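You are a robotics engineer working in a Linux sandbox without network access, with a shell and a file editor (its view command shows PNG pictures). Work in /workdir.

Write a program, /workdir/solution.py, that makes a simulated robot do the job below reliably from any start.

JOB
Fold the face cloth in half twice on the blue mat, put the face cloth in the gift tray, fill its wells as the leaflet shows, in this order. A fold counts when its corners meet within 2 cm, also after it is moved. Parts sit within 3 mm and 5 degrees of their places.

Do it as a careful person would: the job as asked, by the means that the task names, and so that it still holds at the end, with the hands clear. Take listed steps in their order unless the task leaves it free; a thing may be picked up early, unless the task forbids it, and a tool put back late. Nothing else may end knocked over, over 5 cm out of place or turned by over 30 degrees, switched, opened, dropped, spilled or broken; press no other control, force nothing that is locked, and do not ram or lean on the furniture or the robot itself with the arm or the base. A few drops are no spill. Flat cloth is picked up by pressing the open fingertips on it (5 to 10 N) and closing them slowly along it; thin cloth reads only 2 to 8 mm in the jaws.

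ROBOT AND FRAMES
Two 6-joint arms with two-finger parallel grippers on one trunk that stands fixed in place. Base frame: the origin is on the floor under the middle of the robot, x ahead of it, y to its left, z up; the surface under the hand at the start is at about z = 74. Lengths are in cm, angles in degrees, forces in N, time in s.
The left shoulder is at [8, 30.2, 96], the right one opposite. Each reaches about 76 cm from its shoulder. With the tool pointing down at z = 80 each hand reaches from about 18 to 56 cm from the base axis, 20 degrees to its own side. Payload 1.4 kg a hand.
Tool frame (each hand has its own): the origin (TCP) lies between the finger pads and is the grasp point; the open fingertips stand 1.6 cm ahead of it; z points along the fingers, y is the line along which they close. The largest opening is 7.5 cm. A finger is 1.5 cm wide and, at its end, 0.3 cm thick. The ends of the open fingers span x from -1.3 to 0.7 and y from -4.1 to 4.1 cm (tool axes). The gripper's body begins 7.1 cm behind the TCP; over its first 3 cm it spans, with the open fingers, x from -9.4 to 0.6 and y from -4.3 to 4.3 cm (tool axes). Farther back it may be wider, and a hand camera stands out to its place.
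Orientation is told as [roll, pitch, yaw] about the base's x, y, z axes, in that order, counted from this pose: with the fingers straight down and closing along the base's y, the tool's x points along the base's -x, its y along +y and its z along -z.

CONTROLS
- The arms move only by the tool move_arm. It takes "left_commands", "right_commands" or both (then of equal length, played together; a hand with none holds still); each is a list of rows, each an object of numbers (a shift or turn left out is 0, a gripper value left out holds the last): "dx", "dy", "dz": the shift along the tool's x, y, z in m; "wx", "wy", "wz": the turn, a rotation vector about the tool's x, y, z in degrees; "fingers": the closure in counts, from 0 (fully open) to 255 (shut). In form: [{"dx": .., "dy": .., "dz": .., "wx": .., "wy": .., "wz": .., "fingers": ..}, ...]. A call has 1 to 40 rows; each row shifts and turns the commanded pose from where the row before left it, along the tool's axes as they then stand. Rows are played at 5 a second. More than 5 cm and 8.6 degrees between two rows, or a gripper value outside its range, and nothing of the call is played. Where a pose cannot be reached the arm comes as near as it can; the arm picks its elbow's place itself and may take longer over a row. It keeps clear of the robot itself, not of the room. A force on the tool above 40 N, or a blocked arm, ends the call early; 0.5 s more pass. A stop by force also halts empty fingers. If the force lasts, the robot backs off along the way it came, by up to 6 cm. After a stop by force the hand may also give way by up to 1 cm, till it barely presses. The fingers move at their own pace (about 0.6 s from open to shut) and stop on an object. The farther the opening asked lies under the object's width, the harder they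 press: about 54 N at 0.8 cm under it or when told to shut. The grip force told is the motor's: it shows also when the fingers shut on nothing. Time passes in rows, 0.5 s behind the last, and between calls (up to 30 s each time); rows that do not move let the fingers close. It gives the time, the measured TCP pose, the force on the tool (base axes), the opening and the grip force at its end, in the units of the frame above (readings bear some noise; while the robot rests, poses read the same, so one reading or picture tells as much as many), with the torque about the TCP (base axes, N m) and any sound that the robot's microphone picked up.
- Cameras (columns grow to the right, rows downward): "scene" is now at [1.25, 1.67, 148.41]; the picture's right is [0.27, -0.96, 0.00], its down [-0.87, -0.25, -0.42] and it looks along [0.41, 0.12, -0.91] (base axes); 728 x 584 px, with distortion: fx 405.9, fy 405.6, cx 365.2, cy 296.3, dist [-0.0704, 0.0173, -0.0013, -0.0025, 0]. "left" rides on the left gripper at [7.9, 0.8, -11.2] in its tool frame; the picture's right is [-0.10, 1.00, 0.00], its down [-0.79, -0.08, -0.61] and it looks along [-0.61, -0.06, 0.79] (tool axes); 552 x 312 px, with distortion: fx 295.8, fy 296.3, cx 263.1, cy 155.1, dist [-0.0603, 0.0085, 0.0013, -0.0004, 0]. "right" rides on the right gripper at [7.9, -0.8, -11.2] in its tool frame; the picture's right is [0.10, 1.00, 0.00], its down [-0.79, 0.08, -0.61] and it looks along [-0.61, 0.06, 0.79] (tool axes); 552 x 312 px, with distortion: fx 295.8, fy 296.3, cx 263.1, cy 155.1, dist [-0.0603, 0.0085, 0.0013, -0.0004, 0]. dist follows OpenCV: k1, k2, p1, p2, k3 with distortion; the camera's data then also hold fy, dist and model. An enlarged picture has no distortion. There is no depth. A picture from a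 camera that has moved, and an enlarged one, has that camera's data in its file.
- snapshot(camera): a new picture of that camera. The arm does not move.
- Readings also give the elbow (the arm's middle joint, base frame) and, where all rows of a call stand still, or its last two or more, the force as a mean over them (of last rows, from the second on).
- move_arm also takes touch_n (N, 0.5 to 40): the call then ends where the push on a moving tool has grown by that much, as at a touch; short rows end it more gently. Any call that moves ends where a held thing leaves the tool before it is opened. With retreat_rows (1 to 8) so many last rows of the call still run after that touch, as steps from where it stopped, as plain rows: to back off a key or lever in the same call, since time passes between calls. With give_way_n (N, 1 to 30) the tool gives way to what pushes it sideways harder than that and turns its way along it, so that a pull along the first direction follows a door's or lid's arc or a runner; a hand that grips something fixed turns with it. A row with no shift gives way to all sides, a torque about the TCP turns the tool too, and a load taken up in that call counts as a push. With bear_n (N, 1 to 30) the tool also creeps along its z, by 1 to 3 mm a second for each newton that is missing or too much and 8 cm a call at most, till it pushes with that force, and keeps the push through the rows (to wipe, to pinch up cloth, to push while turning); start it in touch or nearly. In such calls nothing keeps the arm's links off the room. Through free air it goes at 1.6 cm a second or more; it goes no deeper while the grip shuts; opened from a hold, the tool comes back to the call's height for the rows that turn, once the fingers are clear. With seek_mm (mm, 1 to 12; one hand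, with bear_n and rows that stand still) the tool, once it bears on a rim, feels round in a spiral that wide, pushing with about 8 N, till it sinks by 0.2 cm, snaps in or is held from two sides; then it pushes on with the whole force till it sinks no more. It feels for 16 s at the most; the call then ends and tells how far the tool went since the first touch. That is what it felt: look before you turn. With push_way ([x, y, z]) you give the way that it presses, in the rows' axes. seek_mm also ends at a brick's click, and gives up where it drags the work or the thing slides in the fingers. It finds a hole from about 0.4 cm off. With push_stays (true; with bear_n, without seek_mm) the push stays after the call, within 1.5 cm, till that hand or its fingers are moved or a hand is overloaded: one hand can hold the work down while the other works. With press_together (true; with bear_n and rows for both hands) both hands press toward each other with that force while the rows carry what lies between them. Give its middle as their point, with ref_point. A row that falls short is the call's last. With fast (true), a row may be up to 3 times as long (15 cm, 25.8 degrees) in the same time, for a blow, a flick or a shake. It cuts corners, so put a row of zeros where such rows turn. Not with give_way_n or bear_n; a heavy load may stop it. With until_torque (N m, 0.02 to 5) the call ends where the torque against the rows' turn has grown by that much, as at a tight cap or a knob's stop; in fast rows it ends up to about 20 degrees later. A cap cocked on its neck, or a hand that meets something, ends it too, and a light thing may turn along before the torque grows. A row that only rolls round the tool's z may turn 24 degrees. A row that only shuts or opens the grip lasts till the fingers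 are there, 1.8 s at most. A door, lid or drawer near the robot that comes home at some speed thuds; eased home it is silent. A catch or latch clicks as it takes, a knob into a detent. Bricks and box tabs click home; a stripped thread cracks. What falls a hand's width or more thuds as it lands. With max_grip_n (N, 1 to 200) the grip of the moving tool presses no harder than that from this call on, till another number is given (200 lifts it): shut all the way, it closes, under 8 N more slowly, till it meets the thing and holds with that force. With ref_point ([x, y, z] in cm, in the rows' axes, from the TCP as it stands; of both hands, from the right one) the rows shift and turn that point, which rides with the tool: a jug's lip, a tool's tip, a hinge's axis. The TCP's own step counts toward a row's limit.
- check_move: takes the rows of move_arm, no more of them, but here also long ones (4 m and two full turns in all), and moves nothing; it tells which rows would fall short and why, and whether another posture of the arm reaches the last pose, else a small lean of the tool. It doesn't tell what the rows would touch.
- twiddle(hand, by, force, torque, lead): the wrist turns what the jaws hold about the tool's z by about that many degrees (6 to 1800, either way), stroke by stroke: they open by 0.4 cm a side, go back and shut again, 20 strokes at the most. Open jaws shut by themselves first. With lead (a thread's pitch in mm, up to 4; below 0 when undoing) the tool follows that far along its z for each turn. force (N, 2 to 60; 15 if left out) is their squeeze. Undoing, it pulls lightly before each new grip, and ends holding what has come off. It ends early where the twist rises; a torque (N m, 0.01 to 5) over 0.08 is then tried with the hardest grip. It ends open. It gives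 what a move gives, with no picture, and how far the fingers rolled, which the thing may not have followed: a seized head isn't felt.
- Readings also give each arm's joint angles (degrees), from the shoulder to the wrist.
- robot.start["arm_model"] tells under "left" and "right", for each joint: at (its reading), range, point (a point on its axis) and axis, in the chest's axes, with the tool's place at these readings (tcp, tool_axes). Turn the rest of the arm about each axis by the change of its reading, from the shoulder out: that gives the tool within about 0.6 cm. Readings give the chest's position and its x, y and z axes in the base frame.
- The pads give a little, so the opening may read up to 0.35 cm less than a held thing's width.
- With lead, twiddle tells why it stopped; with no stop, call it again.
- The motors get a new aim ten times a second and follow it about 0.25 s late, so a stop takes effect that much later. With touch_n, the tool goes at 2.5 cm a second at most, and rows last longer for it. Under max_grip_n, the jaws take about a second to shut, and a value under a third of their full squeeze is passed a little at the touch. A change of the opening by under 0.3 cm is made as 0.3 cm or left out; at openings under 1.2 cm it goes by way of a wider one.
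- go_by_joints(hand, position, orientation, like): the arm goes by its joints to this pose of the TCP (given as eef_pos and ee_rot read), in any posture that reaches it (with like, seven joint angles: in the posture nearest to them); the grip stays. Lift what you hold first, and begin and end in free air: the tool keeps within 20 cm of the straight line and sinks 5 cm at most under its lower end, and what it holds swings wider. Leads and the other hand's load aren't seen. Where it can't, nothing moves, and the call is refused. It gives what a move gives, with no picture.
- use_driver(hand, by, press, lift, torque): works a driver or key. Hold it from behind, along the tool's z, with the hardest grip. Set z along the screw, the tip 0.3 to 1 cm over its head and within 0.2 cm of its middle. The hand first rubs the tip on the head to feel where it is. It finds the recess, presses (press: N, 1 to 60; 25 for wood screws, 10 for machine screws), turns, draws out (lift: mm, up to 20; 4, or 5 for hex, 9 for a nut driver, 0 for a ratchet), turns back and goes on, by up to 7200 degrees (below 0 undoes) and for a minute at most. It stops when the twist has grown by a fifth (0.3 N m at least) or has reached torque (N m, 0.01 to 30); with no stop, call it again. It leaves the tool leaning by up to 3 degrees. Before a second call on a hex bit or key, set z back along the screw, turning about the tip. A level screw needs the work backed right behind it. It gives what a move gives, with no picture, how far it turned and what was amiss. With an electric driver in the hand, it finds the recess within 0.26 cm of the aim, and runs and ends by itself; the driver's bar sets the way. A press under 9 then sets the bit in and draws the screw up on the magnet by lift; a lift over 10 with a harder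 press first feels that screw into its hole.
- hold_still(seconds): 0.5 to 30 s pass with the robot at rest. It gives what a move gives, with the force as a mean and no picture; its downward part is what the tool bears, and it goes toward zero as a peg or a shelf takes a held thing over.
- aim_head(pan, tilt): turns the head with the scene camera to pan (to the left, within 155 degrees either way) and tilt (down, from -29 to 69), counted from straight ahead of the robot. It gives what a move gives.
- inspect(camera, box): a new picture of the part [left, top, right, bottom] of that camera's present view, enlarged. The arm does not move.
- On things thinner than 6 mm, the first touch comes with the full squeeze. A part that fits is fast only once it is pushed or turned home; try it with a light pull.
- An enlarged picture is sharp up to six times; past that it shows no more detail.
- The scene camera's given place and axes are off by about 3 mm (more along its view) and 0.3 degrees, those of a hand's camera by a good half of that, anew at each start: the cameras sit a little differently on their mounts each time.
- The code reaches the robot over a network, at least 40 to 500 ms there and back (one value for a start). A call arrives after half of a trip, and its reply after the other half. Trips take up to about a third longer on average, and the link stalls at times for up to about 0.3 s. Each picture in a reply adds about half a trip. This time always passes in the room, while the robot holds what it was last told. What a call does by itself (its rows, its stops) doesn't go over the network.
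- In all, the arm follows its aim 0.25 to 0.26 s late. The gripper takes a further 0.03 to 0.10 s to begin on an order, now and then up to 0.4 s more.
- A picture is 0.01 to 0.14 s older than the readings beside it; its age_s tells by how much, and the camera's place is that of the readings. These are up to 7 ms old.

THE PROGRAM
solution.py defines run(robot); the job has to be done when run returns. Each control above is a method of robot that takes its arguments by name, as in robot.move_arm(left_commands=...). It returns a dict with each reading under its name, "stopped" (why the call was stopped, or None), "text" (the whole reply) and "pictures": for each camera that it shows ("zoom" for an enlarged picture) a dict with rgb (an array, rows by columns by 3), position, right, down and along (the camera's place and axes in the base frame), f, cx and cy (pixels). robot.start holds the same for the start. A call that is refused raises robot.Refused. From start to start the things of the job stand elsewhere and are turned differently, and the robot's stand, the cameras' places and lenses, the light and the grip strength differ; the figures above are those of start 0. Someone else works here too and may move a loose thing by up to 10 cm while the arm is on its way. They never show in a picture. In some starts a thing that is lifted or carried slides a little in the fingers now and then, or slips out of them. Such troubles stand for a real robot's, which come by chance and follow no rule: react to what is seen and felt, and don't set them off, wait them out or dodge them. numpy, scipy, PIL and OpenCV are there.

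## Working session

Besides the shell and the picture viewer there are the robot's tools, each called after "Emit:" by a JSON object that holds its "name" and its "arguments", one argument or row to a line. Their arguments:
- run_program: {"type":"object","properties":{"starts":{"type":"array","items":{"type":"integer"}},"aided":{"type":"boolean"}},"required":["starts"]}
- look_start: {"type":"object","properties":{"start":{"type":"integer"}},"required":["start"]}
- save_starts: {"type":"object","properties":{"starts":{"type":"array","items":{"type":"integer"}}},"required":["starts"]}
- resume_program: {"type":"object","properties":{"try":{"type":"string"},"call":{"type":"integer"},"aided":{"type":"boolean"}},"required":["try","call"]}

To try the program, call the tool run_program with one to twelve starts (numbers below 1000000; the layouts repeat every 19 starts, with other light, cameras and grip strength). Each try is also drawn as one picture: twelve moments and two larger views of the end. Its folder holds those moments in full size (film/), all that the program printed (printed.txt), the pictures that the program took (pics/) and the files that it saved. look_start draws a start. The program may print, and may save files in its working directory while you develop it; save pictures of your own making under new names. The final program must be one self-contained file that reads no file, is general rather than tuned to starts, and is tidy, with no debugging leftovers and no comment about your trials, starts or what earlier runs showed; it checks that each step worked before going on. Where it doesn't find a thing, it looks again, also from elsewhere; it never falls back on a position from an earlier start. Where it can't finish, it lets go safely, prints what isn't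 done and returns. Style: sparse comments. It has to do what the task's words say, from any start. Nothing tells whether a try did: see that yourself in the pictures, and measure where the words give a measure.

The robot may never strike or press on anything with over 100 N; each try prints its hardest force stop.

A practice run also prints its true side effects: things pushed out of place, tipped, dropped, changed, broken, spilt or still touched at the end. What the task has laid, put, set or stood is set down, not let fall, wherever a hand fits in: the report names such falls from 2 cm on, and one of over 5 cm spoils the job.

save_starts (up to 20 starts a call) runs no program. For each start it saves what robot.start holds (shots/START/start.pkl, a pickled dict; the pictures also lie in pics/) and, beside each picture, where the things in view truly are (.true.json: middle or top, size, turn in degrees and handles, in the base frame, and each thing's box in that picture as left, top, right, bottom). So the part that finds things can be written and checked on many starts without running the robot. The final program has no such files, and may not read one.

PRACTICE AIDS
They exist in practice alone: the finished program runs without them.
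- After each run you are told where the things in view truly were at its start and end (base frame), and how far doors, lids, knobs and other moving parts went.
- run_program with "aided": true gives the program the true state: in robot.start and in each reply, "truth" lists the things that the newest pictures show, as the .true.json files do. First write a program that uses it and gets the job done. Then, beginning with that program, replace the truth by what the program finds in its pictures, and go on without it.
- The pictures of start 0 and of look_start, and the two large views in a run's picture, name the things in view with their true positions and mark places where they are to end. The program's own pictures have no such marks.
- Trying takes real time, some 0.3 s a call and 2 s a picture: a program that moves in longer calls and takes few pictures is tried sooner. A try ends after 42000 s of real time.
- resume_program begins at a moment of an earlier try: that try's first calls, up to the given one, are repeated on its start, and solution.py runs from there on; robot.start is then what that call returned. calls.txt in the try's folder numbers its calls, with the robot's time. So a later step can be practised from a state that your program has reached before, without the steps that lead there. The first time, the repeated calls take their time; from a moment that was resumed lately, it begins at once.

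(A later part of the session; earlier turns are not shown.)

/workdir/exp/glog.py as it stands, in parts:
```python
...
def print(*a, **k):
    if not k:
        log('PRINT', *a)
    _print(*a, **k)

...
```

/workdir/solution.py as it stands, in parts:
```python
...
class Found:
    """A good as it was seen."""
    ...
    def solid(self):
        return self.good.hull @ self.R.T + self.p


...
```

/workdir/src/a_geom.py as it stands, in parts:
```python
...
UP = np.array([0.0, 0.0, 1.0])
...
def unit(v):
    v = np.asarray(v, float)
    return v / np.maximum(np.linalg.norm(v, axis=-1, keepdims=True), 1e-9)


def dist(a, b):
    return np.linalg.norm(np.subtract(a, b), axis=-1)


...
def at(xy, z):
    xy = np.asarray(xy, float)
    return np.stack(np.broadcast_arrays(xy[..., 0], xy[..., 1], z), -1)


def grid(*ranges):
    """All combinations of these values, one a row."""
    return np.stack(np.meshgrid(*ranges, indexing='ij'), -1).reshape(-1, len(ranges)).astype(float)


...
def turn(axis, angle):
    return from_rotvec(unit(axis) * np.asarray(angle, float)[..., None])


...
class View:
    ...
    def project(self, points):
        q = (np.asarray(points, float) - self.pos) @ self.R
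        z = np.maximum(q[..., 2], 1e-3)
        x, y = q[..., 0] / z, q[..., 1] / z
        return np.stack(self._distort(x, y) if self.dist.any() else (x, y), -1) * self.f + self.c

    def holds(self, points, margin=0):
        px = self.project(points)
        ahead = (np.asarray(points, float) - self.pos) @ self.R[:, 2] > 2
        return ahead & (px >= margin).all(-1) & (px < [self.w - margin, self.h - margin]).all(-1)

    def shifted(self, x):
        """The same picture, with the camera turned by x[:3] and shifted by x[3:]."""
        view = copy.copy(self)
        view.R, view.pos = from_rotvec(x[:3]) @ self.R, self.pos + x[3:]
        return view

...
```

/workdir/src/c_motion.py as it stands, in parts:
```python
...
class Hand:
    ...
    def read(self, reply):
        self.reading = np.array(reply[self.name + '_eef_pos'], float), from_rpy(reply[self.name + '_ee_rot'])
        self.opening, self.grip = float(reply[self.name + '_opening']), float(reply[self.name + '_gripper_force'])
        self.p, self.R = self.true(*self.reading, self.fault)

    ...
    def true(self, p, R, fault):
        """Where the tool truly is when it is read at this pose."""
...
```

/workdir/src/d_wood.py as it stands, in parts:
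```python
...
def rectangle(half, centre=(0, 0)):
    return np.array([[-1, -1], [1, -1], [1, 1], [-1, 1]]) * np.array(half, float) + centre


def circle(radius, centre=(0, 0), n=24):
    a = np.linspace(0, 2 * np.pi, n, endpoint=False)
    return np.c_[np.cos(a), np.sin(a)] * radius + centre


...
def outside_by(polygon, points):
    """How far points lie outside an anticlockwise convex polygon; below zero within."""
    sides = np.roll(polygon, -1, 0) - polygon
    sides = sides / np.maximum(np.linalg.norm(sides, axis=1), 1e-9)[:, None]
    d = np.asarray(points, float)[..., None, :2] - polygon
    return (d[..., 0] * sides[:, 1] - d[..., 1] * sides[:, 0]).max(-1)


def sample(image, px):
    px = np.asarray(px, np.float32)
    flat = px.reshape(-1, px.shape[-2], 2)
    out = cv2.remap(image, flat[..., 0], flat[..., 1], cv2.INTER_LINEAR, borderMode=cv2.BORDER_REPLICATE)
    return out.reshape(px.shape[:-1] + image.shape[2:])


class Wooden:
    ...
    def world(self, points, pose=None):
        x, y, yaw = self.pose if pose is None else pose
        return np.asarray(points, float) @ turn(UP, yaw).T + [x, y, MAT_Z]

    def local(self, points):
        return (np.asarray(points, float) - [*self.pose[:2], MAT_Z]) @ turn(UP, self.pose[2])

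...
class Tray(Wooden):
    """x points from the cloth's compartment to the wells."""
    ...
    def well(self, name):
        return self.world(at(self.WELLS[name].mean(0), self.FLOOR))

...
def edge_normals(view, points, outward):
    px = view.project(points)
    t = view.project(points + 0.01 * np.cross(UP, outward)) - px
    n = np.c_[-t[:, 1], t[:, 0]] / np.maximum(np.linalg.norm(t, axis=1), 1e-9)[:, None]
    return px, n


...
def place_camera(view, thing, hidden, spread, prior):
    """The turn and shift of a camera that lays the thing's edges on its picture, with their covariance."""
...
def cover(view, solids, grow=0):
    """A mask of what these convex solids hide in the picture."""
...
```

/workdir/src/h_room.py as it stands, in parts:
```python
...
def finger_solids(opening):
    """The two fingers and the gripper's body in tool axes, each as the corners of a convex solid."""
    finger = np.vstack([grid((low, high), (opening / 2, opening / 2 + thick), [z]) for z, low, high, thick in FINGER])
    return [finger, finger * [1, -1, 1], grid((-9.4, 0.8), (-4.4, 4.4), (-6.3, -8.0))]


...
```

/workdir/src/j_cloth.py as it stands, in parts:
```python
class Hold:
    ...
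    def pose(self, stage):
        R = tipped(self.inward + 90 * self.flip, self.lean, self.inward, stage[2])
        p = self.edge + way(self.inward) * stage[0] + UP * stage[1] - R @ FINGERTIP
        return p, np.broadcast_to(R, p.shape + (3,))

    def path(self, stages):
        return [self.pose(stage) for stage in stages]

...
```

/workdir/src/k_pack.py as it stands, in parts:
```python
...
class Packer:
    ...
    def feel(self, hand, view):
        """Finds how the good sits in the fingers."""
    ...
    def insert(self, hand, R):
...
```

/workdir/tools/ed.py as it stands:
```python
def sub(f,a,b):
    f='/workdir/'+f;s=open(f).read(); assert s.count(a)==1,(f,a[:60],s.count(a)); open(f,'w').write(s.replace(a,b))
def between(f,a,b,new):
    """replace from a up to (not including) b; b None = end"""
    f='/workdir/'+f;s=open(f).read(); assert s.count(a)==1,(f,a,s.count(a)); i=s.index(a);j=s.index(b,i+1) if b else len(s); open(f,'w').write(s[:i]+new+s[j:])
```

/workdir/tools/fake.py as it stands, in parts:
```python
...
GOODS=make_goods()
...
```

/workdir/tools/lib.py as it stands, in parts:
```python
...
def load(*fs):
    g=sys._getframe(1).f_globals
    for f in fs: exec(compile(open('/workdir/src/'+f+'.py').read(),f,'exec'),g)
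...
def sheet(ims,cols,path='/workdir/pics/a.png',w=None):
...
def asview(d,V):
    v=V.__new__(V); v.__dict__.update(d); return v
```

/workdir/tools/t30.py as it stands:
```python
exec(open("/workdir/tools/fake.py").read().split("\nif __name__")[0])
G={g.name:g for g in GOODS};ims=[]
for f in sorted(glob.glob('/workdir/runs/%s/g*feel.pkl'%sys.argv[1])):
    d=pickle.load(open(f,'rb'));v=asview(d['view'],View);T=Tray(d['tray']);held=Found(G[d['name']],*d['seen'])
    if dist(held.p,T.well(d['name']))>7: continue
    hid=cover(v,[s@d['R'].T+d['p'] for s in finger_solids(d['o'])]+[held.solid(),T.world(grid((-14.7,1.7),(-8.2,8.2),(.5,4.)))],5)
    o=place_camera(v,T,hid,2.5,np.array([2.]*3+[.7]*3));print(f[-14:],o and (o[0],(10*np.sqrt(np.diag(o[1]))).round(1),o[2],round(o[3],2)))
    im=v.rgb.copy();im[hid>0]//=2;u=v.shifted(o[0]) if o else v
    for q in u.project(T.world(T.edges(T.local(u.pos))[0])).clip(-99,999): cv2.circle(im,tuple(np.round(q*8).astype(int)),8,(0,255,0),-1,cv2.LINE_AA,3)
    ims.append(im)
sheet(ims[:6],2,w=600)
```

```bash
cd /workdir; ls runs/022_start1 runs/022_start1/pics; mkdir -p data/r022; cp runs/022_start1/g*.pkl data/r022/; python3 tools/t30.py 022_start1; tail -30 runs/022_start1/log.txt | cut -c1-220; cat tools/lib.py tools/t9.py | head -60
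```

```text
runs/022_start1:
calls.txt
film
film.png
g001_pick.pkl
g001_pick_tin.png
g002_pick.pkl
g002_pick_tin.png
g003_pick.pkl
g003_pick_tin.png
g004_feel.pkl
g004_feel_tin.png
g005_feel.pkl
g005_feel_tin.png
g006_pick.pkl
g006_pick_tin.png
g007_pick.pkl
g007_pick_tin.png
g008_feel.pkl
g008_feel_tin.png
g009_feel.pkl
g009_feel_tin.png
g010_pick.pkl
g010_pick_tin.png
g011_pick.pkl
g011_pick_tin.png
g012_feel.pkl
g012_feel_tin.png
log.txt
pics
printed.txt
solution.py

runs/022_start1/pics:
136_zoom.json
136_zoom.png
138_scene.json
138_scene.png
139_scene.json
139_scene.png
140_zoom.json
140_zoom.png
141_scene.json
141_scene.png
142_zoom.json
142_zoom.png
143_zoom.json
143_zoom.png
144_zoom.json
144_zoom.png
148_left.json
148_left.png
152_zoom.json
152_zoom.png
153_zoom.json
153_zoom.png
154_zoom.json
154_zoom.png
155_zoom.json
155_zoom.png
157_zoom.json
157_zoom.png
160_left.json
160_left.png
164_left.json
164_left.png
173_left.json
173_left.png
177_zoom.json
177_zoom.png
180_left.json
180_left.png
186_zoom.json
186_zoom.png
187_zoom.json
187_zoom.png
188_zoom.json
188_zoom.png
189_zoom.json
189_zoom.png
193_right.json
193_right.png
196_right.json
196_right.png
204_right.json
204_right.png
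207_zoom.json
207_zoom.png
208_scene.json
208_scene.png
209_zoom.json
209_zoom.png
212_zoom.json
212_zoom.png
213_scene.json
213_scene.png
214_zoom.json
214_zoom.png
217_zoom.json
217_zoom.png
218_scene.json
218_scene.png
219_zoom.json
219_zoom.png
222_zoom.json
222_zoom.png
223_scene.json
223_scene.png
224_zoom.json
224_zoom.png
227_zoom.json
227_zoom.png
228_scene.json
228_scene.png
229_zoom.json
229_zoom.png
232_zoom.json
232_zoom.png
233_scene.json
233_scene.png
234_zoom.json
234_zoom.png
237_zoom.json
237_zoom.png
238_scene.json
238_scene.png
239_zoom.json
239_zoom.png
242_zoom.json
242_zoom.png
243_scene.json
243_scene.png
244_zoom.json
244_zoom.png
247_zoom.json
247_zoom.png
248_scene.json
248_scene.png
249_zoom.json
249_zoom.png
251_right.json
251_right.png
257_zoom.json
257_zoom.png
258_zoom.json
258_zoom.png
259_zoom.json
259_zoom.png
260_zoom.json
260_zoom.png
264_right.json
264_right.png
267_right.json
267_right.png
274_right.json
274_right.png
277_zoom.json
277_zoom.png
/g004_feel.pkl (array([-0.4, -0.4, -0.4, -0.1,  0.3, -0.2]), array([2.6, 3.3, 3.2, 1. , 1.2, 0.8]), np.int64(75), np.float64(0.57))
/g008_feel.pkl (array([ 0.3, -0. ,  0.3, -0.1, -0.3, -0.1]), array([2.6, 3.5, 1.8, 0.9, 1.1, 0.7]), np.int64(77), np.float64(0.61))
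/g012_feel.pkl (array([ 0.3,  0.1,  0.3, -0.1, -0.2, -0. ]), array([2.8, 3.6, 2. , 1. , 1.2, 0.6]), np.int64(73), np.float64(0.6))
 395/ 536    6r bear_n  r[32.1  8.8 76.4] e[0 0 0] Fz5 o4.48 [32.   8.9 75.4] t0 y-173.0
 396/ 539    1r  r[32.1  8.9 76.1] e[ 0  1 -3] Fz1 o6.38 [32.   8.9 75.4] t0 y-173.0
 398/ 542    4r  r[31.6  8.6 81.7] e[-1  0 -4] Fz-2 o6.38 [32.   8.9 75.4] t0 y-173.0
 402/ 552    20r  r[ 25.5 -43.6  98.2] e[-2  1  2] Fz1 o6.38 [32.   8.9 75.4] t0 y-173.0
 402/ 568 PLAN tin [32.3  8.6 75.4] tilt 0 s1.36 [32.   8.9 75.4] t0 y-173.0 -> right yaw 30 lean 10 w4.6 fit 0.9 None
 411/ 577    1r  r[ 25.5 -43.7  98.1] e[-2  1  1] Fz0 o6.38 [32.   8.9 75.4] t0 y-173.0
 416/ 586    20r  r[30.7  7.9 83.3] e[-3  1  6] Fz-0 o6.38 [32.   8.9 75.4] t0 y-173.0
 416/ 588     pick d[3 4 0] r[-1  0  1] s1.15 [32.   8.9 75.4] t0 y-173.0
 418/ 592    2r  r[31.3  8.6 80.7] e[-4  1  5] Fz1 o6.38 [32.   8.9 75.4] t0 y-173.0
 419/ 594    1r  r[31.7  8.5 80.3] e[1 0 1] Fz1 o6.38 [32.   8.9 75.4] t0 y-173.0
 419/ 595     pick d[1 0 0] r[0 0 1] s1.14 [32.   8.9 75.4] t0 y-173.0
 421/ 599    1r  r[32.   8.6 78.6] e[-1  0  0] Fz1 o6.38 [32.   8.9 75.4] t0 y-173.0
 422/ 601    2r  r[32.3  8.8 76.8] e[1 0 0] Fz0 o6.38 [32.   8.9 75.4] t0 y-173.0
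 424/ 607    1r max_grip_n  r[32.5  8.7 76.7] e[2 0 0] Fz2 o4.46 [32.1  8.8 75.4] t0 y-173.0
 425/ 610    1r  r[32.5  8.7 80.4] e[ 0  0 -2] Fz-2 o4.46 [32.1  8.8 78.9] t0 y-173.0
 428/ 619    11r  r[ 47.9 -12.8  80.8] e[4 1 2] Fz-0 o4.46 [ 47.6 -12.6  79.7] t0 y157.0 WELL[1 2]
 428/ 621     feel d[-1  0  0] r[ 0 -2  0] s1.01 [ 47.6 -12.6  79.7] t0 y157.0 WELL[1 2]
 428/ 621     tray None
 428/ 621 PRINT the tray is not where it was; trying again
 430/ 625    1r  r[ 47.9 -12.9  83.5] e[-1  0 -3] Fz-3 o4.46 [ 47.5 -12.6  82.3] t0 y157.0 WELL[0 2]
 432/ 634    10r  r[32.1  8.6 83.6] e[-4 -1  1] Fz-1 o4.46 [31.7  8.7 82.3] t0 y-173.0
 432/ 634 Traceback (most recent call last):
  File "solution.py", line 2035, in run
    k.pack(g)
    ~~~~~~^^^
  File "solution.py", line 1869, in pack
    raise Mishap('the %s could not be got into its well' % good.name)
<run_path>.Mishap: the tin could not be got into its well

 432/ 634 PRINT Mishap('the tin could not be got into its well')
import json,pickle,glob,os,sys
from PIL import Image
def load(*fs):
    g=sys._getframe(1).f_globals
    for f in fs: exec(compile(open('/workdir/src/'+f+'.py').read(),f,'exec'),g)
def pic(path):
    import numpy as np
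    d=json.load(open(path.replace('.png','.json'))); d['rgb']=np.array(Image.open(path).convert('RGB')); return d
def sheet(ims,cols,path='/workdir/pics/a.png',w=None):
    import numpy as np
    ims=[Image.fromarray(np.asarray(i)) if not isinstance(i,Image.Image) else i for i in ims]
    if w: ims=[i.resize((w,int(i.height*w/i.width)),Image.LANCZOS) for i in ims]
    W=max(i.width for i in ims);rows=[ims[k:k+cols] for k in range(0,len(ims),cols)]
    H=[max(i.height for i in r) for r in rows]
    S=Image.new('RGB',(W*min(cols,len(ims)),sum(H)))
    for j,r in enumerate(rows):
        for k,i in enumerate(r): S.paste(i,(W*k,sum(H[:j])))
    S.save(path)
def asview(d,V):
    v=V.__new__(V); v.__dict__.update(d); return v
import sys,time; sys.path.insert(0,'tools')
from lib import *
load('a_geom','d_wood','e_colour','f_goods'); np.set_printoptions(precision=1,suppress=True,linewidth=200)
def T(d,n,k='centre'): return [t for t in d['truth'] if t['name']==n and k in t][0]
NAMES=dict(tin='balm tin',fizzer='bath fizzer',bottle='bath oil bottle',brush='nail brush',soap='lilac soap')
def draw(im,v,f,col=(255,0,0)):
    g=f.good;eye=(v.pos-f.p)@f.R;a,b=(((eye-g.points)*n).sum(-1)>0 for n in(g.one,g.other));vis=np.where(g.smooth,a^b,a|b)
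    for q in v.project(g.points[vis]@f.R.T+f.p): cv2.circle(im,tuple(np.round(q*8).astype(int)),10,col,-1,cv2.LINE_AA,3)
    for c,w in g.paints.items():
        if c=='tips':
            for q in v.project(g.spots[w]@f.R.T+f.p): cv2.circle(im,tuple(np.round(q*8).astype(int)),12,(0,160,0),-1,cv2.LINE_AA,3)
if __name__=='__main__':
  G=make_goods();ims=[]
  for n in eval(sys.argv[1]):
    d=pickle.load(open(f'data/survey{n}.pkl','rb')); v=asview(d['scene'],View);z=asview(d['goods'],View)
    mat=mat_colour(v,cover(v,[np.c_[rectangle((18,35),(42,20)),np.full(4,74)]]))
    bd=Board(d['wood'][1]);off=bd.pose[:2]-T(d,'goods board')['centre'][:2]
    S=Sight(z,mat,at(bd.pose,74));t0=time.time();o=[]
    for g in G:
        F=seek_good(S,g,bd,lambda p:(p[:,0]>12)&(p[:,0]<58)&(p[:,1]<82)&(p[:,1]>24));f=F[0];t=T(d,NAMES[g.name])
        other=max([x.score for x in F if dist(x.p,f.p)>2 or x.rest is not f.rest]+[0])
        s1=f.score
        if NAMES[g.name] in d:
            zz=asview(d[NAMES[g.name]],View);S2=Sight(zz,mat,f.p)
            f=settle_fit([S2],g,f.rest,f.x,bd,(.2,.2,3,6,6),(.15,.1,.08,.06,.04,.04,.04))
            im=zz.rgb.copy();draw(im,zz,f);h,w=im.shape[:2];r=int(min(h,w)*.34);ims.append(im[h//2-r:h//2+r,w//2-r:w//2+r])
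        o.append('%s %s t%d/%d %.2f(%.2f)>%.2f'%(g.name[:2],str((f.p-t['centre']-at(off,0))*10).replace('.',',')[1:-1].replace('  ',' '),np.degrees(np.arccos(min(1,f.R[2,2]))),t['tilt'],s1,other,f.score))
    print(n,' | '.join(o),'%.0fs'%(time.time()-t0))
  sheet(ims[:20],5,w=290)
```

View /workdir/pics/a.png

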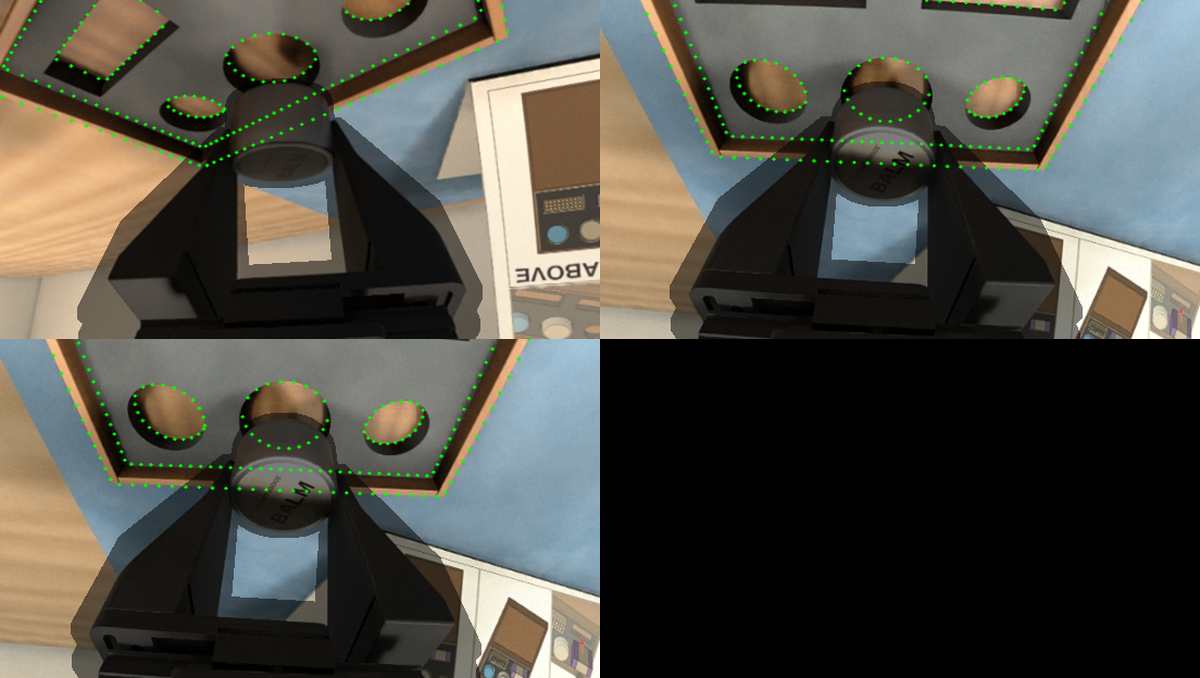

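```bash
cd /workdir; python3 - <<'Q'
import pickle
d=pickle.load(open('data/r022/g008_feel.pkl','rb'))
for k,t in d['truth'].items(): print(k,{a:b for a,b in t.items() if a not in('name',)})
print(d['tray'])
Q
ls shots/1 shots/1/pics; python3 -c "
import json
for t in json.load(open('/workdir/shots/1/pics/000_scene.true.json')): print(t)" | cut -c1-400
```

```text
face cloth {'centre': [28.4, -12.7, 75.8], 'corners': [[21.4, -6.5, 75.8], [22.3, -20.6, 75.9], [35.7, -18.5, 76.8], [34.6, -5.4, 76.1]], 'top_z': 77.6, 'own_corners': [[22.6, -19.2, 76.5], [22.7, -19.4, 74.8], [23.6, -20.4, 75.4], [22.3, -20.6, 75.9]], 'lies_open': 0.27, 'time': 347.3}
gift tray {'centre': [34.8, -13.6, 75.4], 'size': [20.0, 33.0, 2.8], 'yaw': -87.0, 'tilt': 0, 'foot_top_z': [74.0, 76.8], 'time': 347.3}
bath oil bottle {'centre': [30.9, 39.8, 77.8], 'size': [3.2, 3.2, 7.6], 'yaw': 45.0, 'tilt': 0, 'foot_top_z': [74.0, 81.6], 'time': 347.3}
balm tin {'centre': [47.3, -12.7, 79.5], 'size': [4.6, 4.6, 2.8], 'yaw': 157.0, 'tilt': 0, 'foot_top_z': [78.1, 80.9], 'time': 347.3}
bath fizzer {'centre': [21.6, 63.4, 76.5], 'size': [3.8, 3.8, 3.2], 'yaw': 139.0, 'tilt': 0, 'foot_top_z': [74.9, 78.1], 'time': 347.3}
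lilac soap {'centre': [44.6, 64.3, 77.2], 'size': [6.4, 2.4, 4.6], 'yaw': 126.0, 'tilt': 0, 'foot_top_z': [74.9, 79.5], 'time': 347.3}
nail brush {'centre': [42.6, 43.8, 76.4], 'size': [7.2, 2.6, 3.5], 'yaw': 56.0, 'tilt': 10, 'foot_top_z': [74.0, 78.7], 'time': 347.3}
goods board {'centre': [33.0, 55.0, 74.4], 'size': [19.0, 27.0, 0.9], 'yaw': -90.0, 'tilt': 0, 'foot_top_z': [74.0, 74.9], 'time': 347.3}
teal t-shirt {'centre': [37.2, -79.0, 76.2], 'corners': [[26.1, -80.8, 75.5], [37.5, -88.5, 75.7], [47.8, -75.9, 75.0], [31.6, -67.4, 74.5]], 'top_z': 80.5, 'own_corners': [[32.1, -81.3, 74.3], [37.6, -78.4, 74.2], [40.4, -85.2, 74.1], [32.8, -67.5, 74.1]], 'lies_open': 0.22, 'neck': [41.7, -75.5, 74.2], 'time': 329.4}
gift set leaflet {'centre': [72.4, 12.9, 87.3], 'size': [42.0, 19.3, 26.5], 'yaw': -107.0, 'tilt': 0, 'foot_top_z': [74.0, 100.5], 'time': 347.3}
[ 35.14613018 -13.82269871   3.22244632]
shots/1:
pics
start.pkl

shots/1/pics:
000_left.json
000_left.png
000_left.true.json
000_right.json
000_right.png
000_right.true.json
000_scene.json
000_scene.png
000_scene.true.json
time_s
things
```

```bash
cd /workdir; cat > tools/t31.py <<'Q'
exec(open("/workdir/tools/fake.py").read().split("\nif __name__")[0])
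np.set_printoptions(precision=2,suppress=True,linewidth=200)
G={g.name:g for g in GOODS}
views=[]
for f in sorted(glob.glob('/workdir/data/r022/g*feel.pkl')):
    d=pickle.load(open(f,'rb'));v=asview(d['view'],View);T=Tray(d['tray']);held=Found(G[d['name']],*d['seen'])
    if dist(held.p,T.well(d['name']))>7: continue
    hid=cover(v,[s@d['R'].T+d['p'] for s in finger_solids(d['o'])]+[held.solid(),T.world(grid((-14.7,1.7),(-8.2,8.2),(.5,4.)))],5)
    o=place_camera(v,T,hid,2.5,np.array([2.]*3+[.7]*3));views.append((v.shifted(o[0]),T,hid))
for n in (1,2,4,9,10,12,15,17):
    d=pickle.load(open(f'data/survey{n}.pkl','rb'));T=Tray(d['wood'][0]);v=asview(d['gift tray'] if 'gift tray' in d else d['tray'],View)
    views.append((v,T,np.zeros((v.h,v.w),np.uint8)))
P0=dict(wall=.6,foam=1.6,floor=.5,div=3.5,ru=12.73,tv=.15,fv=-6.2,bv=6.2,tr=2.45,fr=2.05,br=1.75,su=6.56,brv=-4.7,sov=4.78,bra=1.45,brb=3.75,soa=1.35,sob=3.35)
K=list(P0)
def edges(P,eye):
    def through(q,z): return eye[:2]+(q[:,:2]-eye[:2])*(z-eye[2])/(q[:,2:]-eye[2])
    def al(poly,n):
        pts=[];ns=[]
        for a,b in zip(poly,np.roll(poly,-1,0)):
            pts.append(a+(b-a)*((np.arange(n)+.5)/n)[:,None]);ns.append(np.tile(unit([b[1]-a[1],a[0]-b[0]]),(n,1)))
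        return np.vstack(pts),at(np.vstack(ns),0)
    E=[];p,n=al(Tray.OUTLINE,40);E.append((at(p,2.8),n,np.ones(len(p),bool),'top'))
    E.append((at(p,0),n,((eye-at(p,2.8))*n).sum(1)>.2*eye[2],'foot'))
    a,b=P['div'],16.5-P['wall'];inl=rectangle(((b-a)/2,10-P['wall']),((a+b)/2,0))
    p,n=al(inl,25);E.append((at(p,2.8),n,np.ones(len(p),bool),'in'));q=at(p,P['foam']);E.append((q,n,outside_by(inl,through(q,2.8))<-.2,'wallfoot'))
    for nm,h,k in (('t',circle(P['tr'],(P['ru'],P['tv']),36),1),('f',circle(P['fr'],(P['ru'],P['fv']),36),1),('b',circle(P['br'],(P['ru'],P['bv']),36),1),('br',rectangle((P['bra'],P['brb']),(P['su'],P['brv'])),8),('so',rectangle((P['soa'],P['sob']),(P['su'],P['sov'])),8)):
        p,n=al(h,k);q=at(p,P['foam']);E.append((q,n,outside_by(inl,through(q,2.8))<-.25,nm+'rim'))
        q=at(p,P['floor']);E.append((q,n,(outside_by(inl,through(q,2.8))<-.25)&(outside_by(h,through(q,P['foam']))<-.25),nm+'floor'))
    return [np.concatenate([e[i] for e in E]) for i in range(3)]+[np.concatenate([[e[3]]*len(e[0]) for e in E])]
x=np.r_[list(P0.values()),np.zeros(6*len(views))];x0=x.copy();nk=len(K)
for reach in (7,5,3,2):
    obs=[]
    for i,(v,T,hid) in enumerate(views):
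        u=v.shifted(x[nk+6*i:nk+6*i+6]);p,n,vis,nm=edges(dict(zip(K,x)),T.local(u.pos));W=T.world(p)
        px,nn=edge_normals(u,W,n@turn(UP,T.pose[2]).T);s=np.arange(-reach,reach+.01,.25)
        im=cv2.GaussianBlur(v.rgb.astype(np.float32),(0,0),.7);pr=sample(im,px[:,None]+nn[:,None]*s[:,None])
        g=np.linalg.norm(np.gradient(pr,axis=1),axis=-1)*4;k=(g*(1-.3*(s/reach)**2)).argmax(1);r=np.arange(len(k))
        ok=vis&u.holds(W,6)&(sample(hid,px[None])[0]==0)&(g[r,k]>6)&(k>0)&(k<len(s)-1)
        obs.append((ok,px+nn*s[k][:,None],nn,nm))
    def res(x):
        o=[]
        for i,((v,T,hid),(ok,hit,nn,nm)) in enumerate(zip(views,obs)):
            u=v.shifted(x[nk+6*i:nk+6*i+6]);p=edges(dict(zip(K,x)),T.local(v.pos))[0]
            o.append(((u.project(T.world(p[ok]))-hit[ok])*nn[ok]).sum(1))
        return np.concatenate(o+[x[nk:]/1.0,(x[:nk]-x0[:nk])/.5])
    fit=least_squares(res,x,loss='cauchy',f_scale=max(.5,reach/4),max_nfev=12);x=fit.x
    print(reach,' '.join('%s %.2f'%kv for kv in zip(K,x)))
nm=np.concatenate([o[3][o[0]] for o in obs]);r=fit.fun[:len(nm)]
for k in sorted(set(nm)): print(k,(nm==k).sum(),'%.2f %.2f'%(np.median(r[nm==k]),np.median(abs(r[nm==k]))),end=' | ')
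print();print(x[nk:].reshape(-1,6))
ims=[]
for i,(v,T,hid) in enumerate(views[:4]):
    u=v.shifted(x[nk+6*i:nk+6*i+6]);p,n,vis,nm=edges(dict(zip(K,x)),T.local(u.pos));im=v.rgb.copy()
    for q in u.project(T.world(p[vis])).clip(-99,999): cv2.circle(im,tuple(np.round(q*8).astype(int)),6,(0,255,0),-1,cv2.LINE_AA,3)
    ims.append(im[:200] if i<3 else im)
sheet(ims[:3],1,w=1100)
Q
python3 -c "
import pickle;print(pickle.load(open('data/survey1.pkl','rb')).keys())"; time python3 tools/t31.py
```

```text
dict_keys(['truth', 'scene', 'goods', 'face cloth', 'gift tray', 'bath oil bottle', 'balm tin', 'bath fizzer', 'lilac soap', 'nail brush', 'teal t-shirt', 'fix', 'wood'])
7 wall 0.25 foam 1.87 floor 0.71 div 3.28 ru 12.94 tv 0.24 fv -6.16 bv 6.32 tr 2.46 fr 2.06 br 1.75 su 6.78 brv -4.62 sov 4.92 bra 1.44 brb 3.80 soa 1.33 sob 3.39
5 wall 0.14 foam 1.83 floor 0.65 div 3.32 ru 13.02 tv 0.33 fv -6.11 bv 6.44 tr 2.47 fr 2.06 br 1.75 su 6.87 brv -4.55 sov 5.03 bra 1.44 brb 3.82 soa 1.34 sob 3.40
3 wall 0.06 foam 1.76 floor 0.56 div 3.35 ru 13.10 tv 0.41 fv -6.03 bv 6.53 tr 2.47 fr 2.06 br 1.75 su 6.93 brv -4.50 sov 5.10 bra 1.45 brb 3.82 soa 1.34 sob 3.41
2 wall 0.04 foam 1.72 floor 0.52 div 3.35 ru 13.12 tv 0.43 fv -6.01 bv 6.56 tr 2.47 fr 2.06 br 1.75 su 6.95 brv -4.48 sov 5.12 bra 1.45 brb 3.82 soa 1.34 sob 3.41
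bfloor 133 0.02 0.22 | brfloor 94 -0.03 0.17 | brim 378 0.02 0.20 | brrim 286 0.02 0.22 | ffloor 139 -0.02 0.21 | foot 146 -0.33 0.33 | frim 373 0.02 0.24 | in 907 -0.04 0.21 | sofloor 76 -0.02 0.22 | sorim 263 0.01 0.19 | tfloor 112 -0.01 0.17 | top 1236 0.10 0.23 | trim 352 0.01 0.22 | wallfoot 387 0.11 0.23 | 
[[-1.13  0.88 -0.6   0.53  0.74  0.25]
 [-1.92  2.39 -1.28  0.67  0.95  1.03]
 [-2.03  1.66 -1.26  0.51  0.98  0.89]
 [ 0.38  1.68  0.22  1.54 -0.03  3.13]
 [-0.15  0.99 -0.01  0.69  0.5   2.65]
 [ 0.28  1.59  0.42  1.59 -0.14  2.43]
 [ 0.41  0.86  0.13  0.81 -0.41  1.99]
 [ 0.53  0.71  0.19  0.28 -0.58  2.31]
 [-0.31  1.03 -0.02  0.86  0.74  2.19]
 [-0.41  0.76 -0.06  0.42  1.03  2.32]
 [ 0.25  0.96  0.1   0.75 -0.01  2.6 ]]
real	2m10.071s
user	2m14.719s
sys	0m0.180s
```

```bash
cd /workdir; python3 - <<'Q'
import sys; sys.path.insert(0,'tools')
from ed import *
f='tools/t31.py'
sub(f,"E.append((at(p,2.8),n,np.ones(len(p),bool),'in'));","E.append((at(p,2.8),n,outside_by(inl,through(at(p,2.8),P['foam']))<-.1,'in'));")
sub(f,"g=np.linalg.norm(np.gradient(pr,axis=1),axis=-1)*4;","D=np.gradient(pr,axis=1)*4;g=np.linalg.norm(D,axis=-1);tn=(D[...,0]-D[...,2])*np.sign(1);sg=np.where((nm=='top')|(nm=='foot'),-1,np.where(nm=='in',1,0));g=np.where(sg[:,None]!=0,tn*sg[:,None],g);")
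sub(f,"for n in (1,2,4,9,10,12,15,17)","for n in (1,2,9,10,17)")
sub(f,"(7,5,3,2)","(6,4,2)")
Q
time python3 tools/t31.py
```

```text
6 wall 0.47 foam 1.69 floor 0.55 div 3.48 ru 12.72 tv 0.19 fv -6.12 bv 6.21 tr 2.44 fr 2.03 br 1.73 su 6.61 brv -4.61 sov 4.80 bra 1.43 brb 3.73 soa 1.33 sob 3.34
4 wall 0.48 foam 1.71 floor 0.57 div 3.49 ru 12.71 tv 0.20 fv -6.11 bv 6.21 tr 2.43 fr 2.03 br 1.73 su 6.61 brv -4.60 sov 4.80 bra 1.43 brb 3.73 soa 1.33 sob 3.34
2 wall 0.51 foam 1.74 floor 0.60 div 3.49 ru 12.69 tv 0.20 fv -6.10 bv 6.21 tr 2.43 fr 2.03 br 1.73 su 6.59 brv -4.60 sov 4.80 bra 1.43 brb 3.73 soa 1.33 sob 3.33
bfloor 97 -0.01 0.08 | brfloor 58 0.00 0.24 | brim 270 -0.00 0.16 | brrim 188 0.02 0.21 | ffloor 95 0.00 0.05 | foot 68 0.63 0.63 | frim 283 0.00 0.17 | in 147 0.04 0.22 | sofloor 47 -0.00 0.24 | sorim 170 0.00 0.12 | tfloor 73 -0.01 0.16 | top 795 -0.03 0.17 | trim 244 0.01 0.15 | wallfoot 303 -0.05 0.18 | 
[[-0.14  0.15 -0.01  0.1   0.01  0.01]
 [-0.42  0.28 -0.22  0.11  0.2   0.07]
 [-0.43 -0.05 -0.18  0.03  0.2  -0.  ]
 [ 0.12  0.18 -0.02  0.29 -0.14  0.11]
 [ 0.15  0.04  0.09 -0.06 -0.23  0.4 ]
 [ 0.    0.05  0.06  0.17 -0.06 -0.12]
 [ 0.16  0.04  0.1   0.07 -0.29  0.12]
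 [ 0.03 -0.07  0.1  -0.17 -0.07  0.24]]
real	0m43.541s
user	0m45.401s
sys	0m0.144s
```

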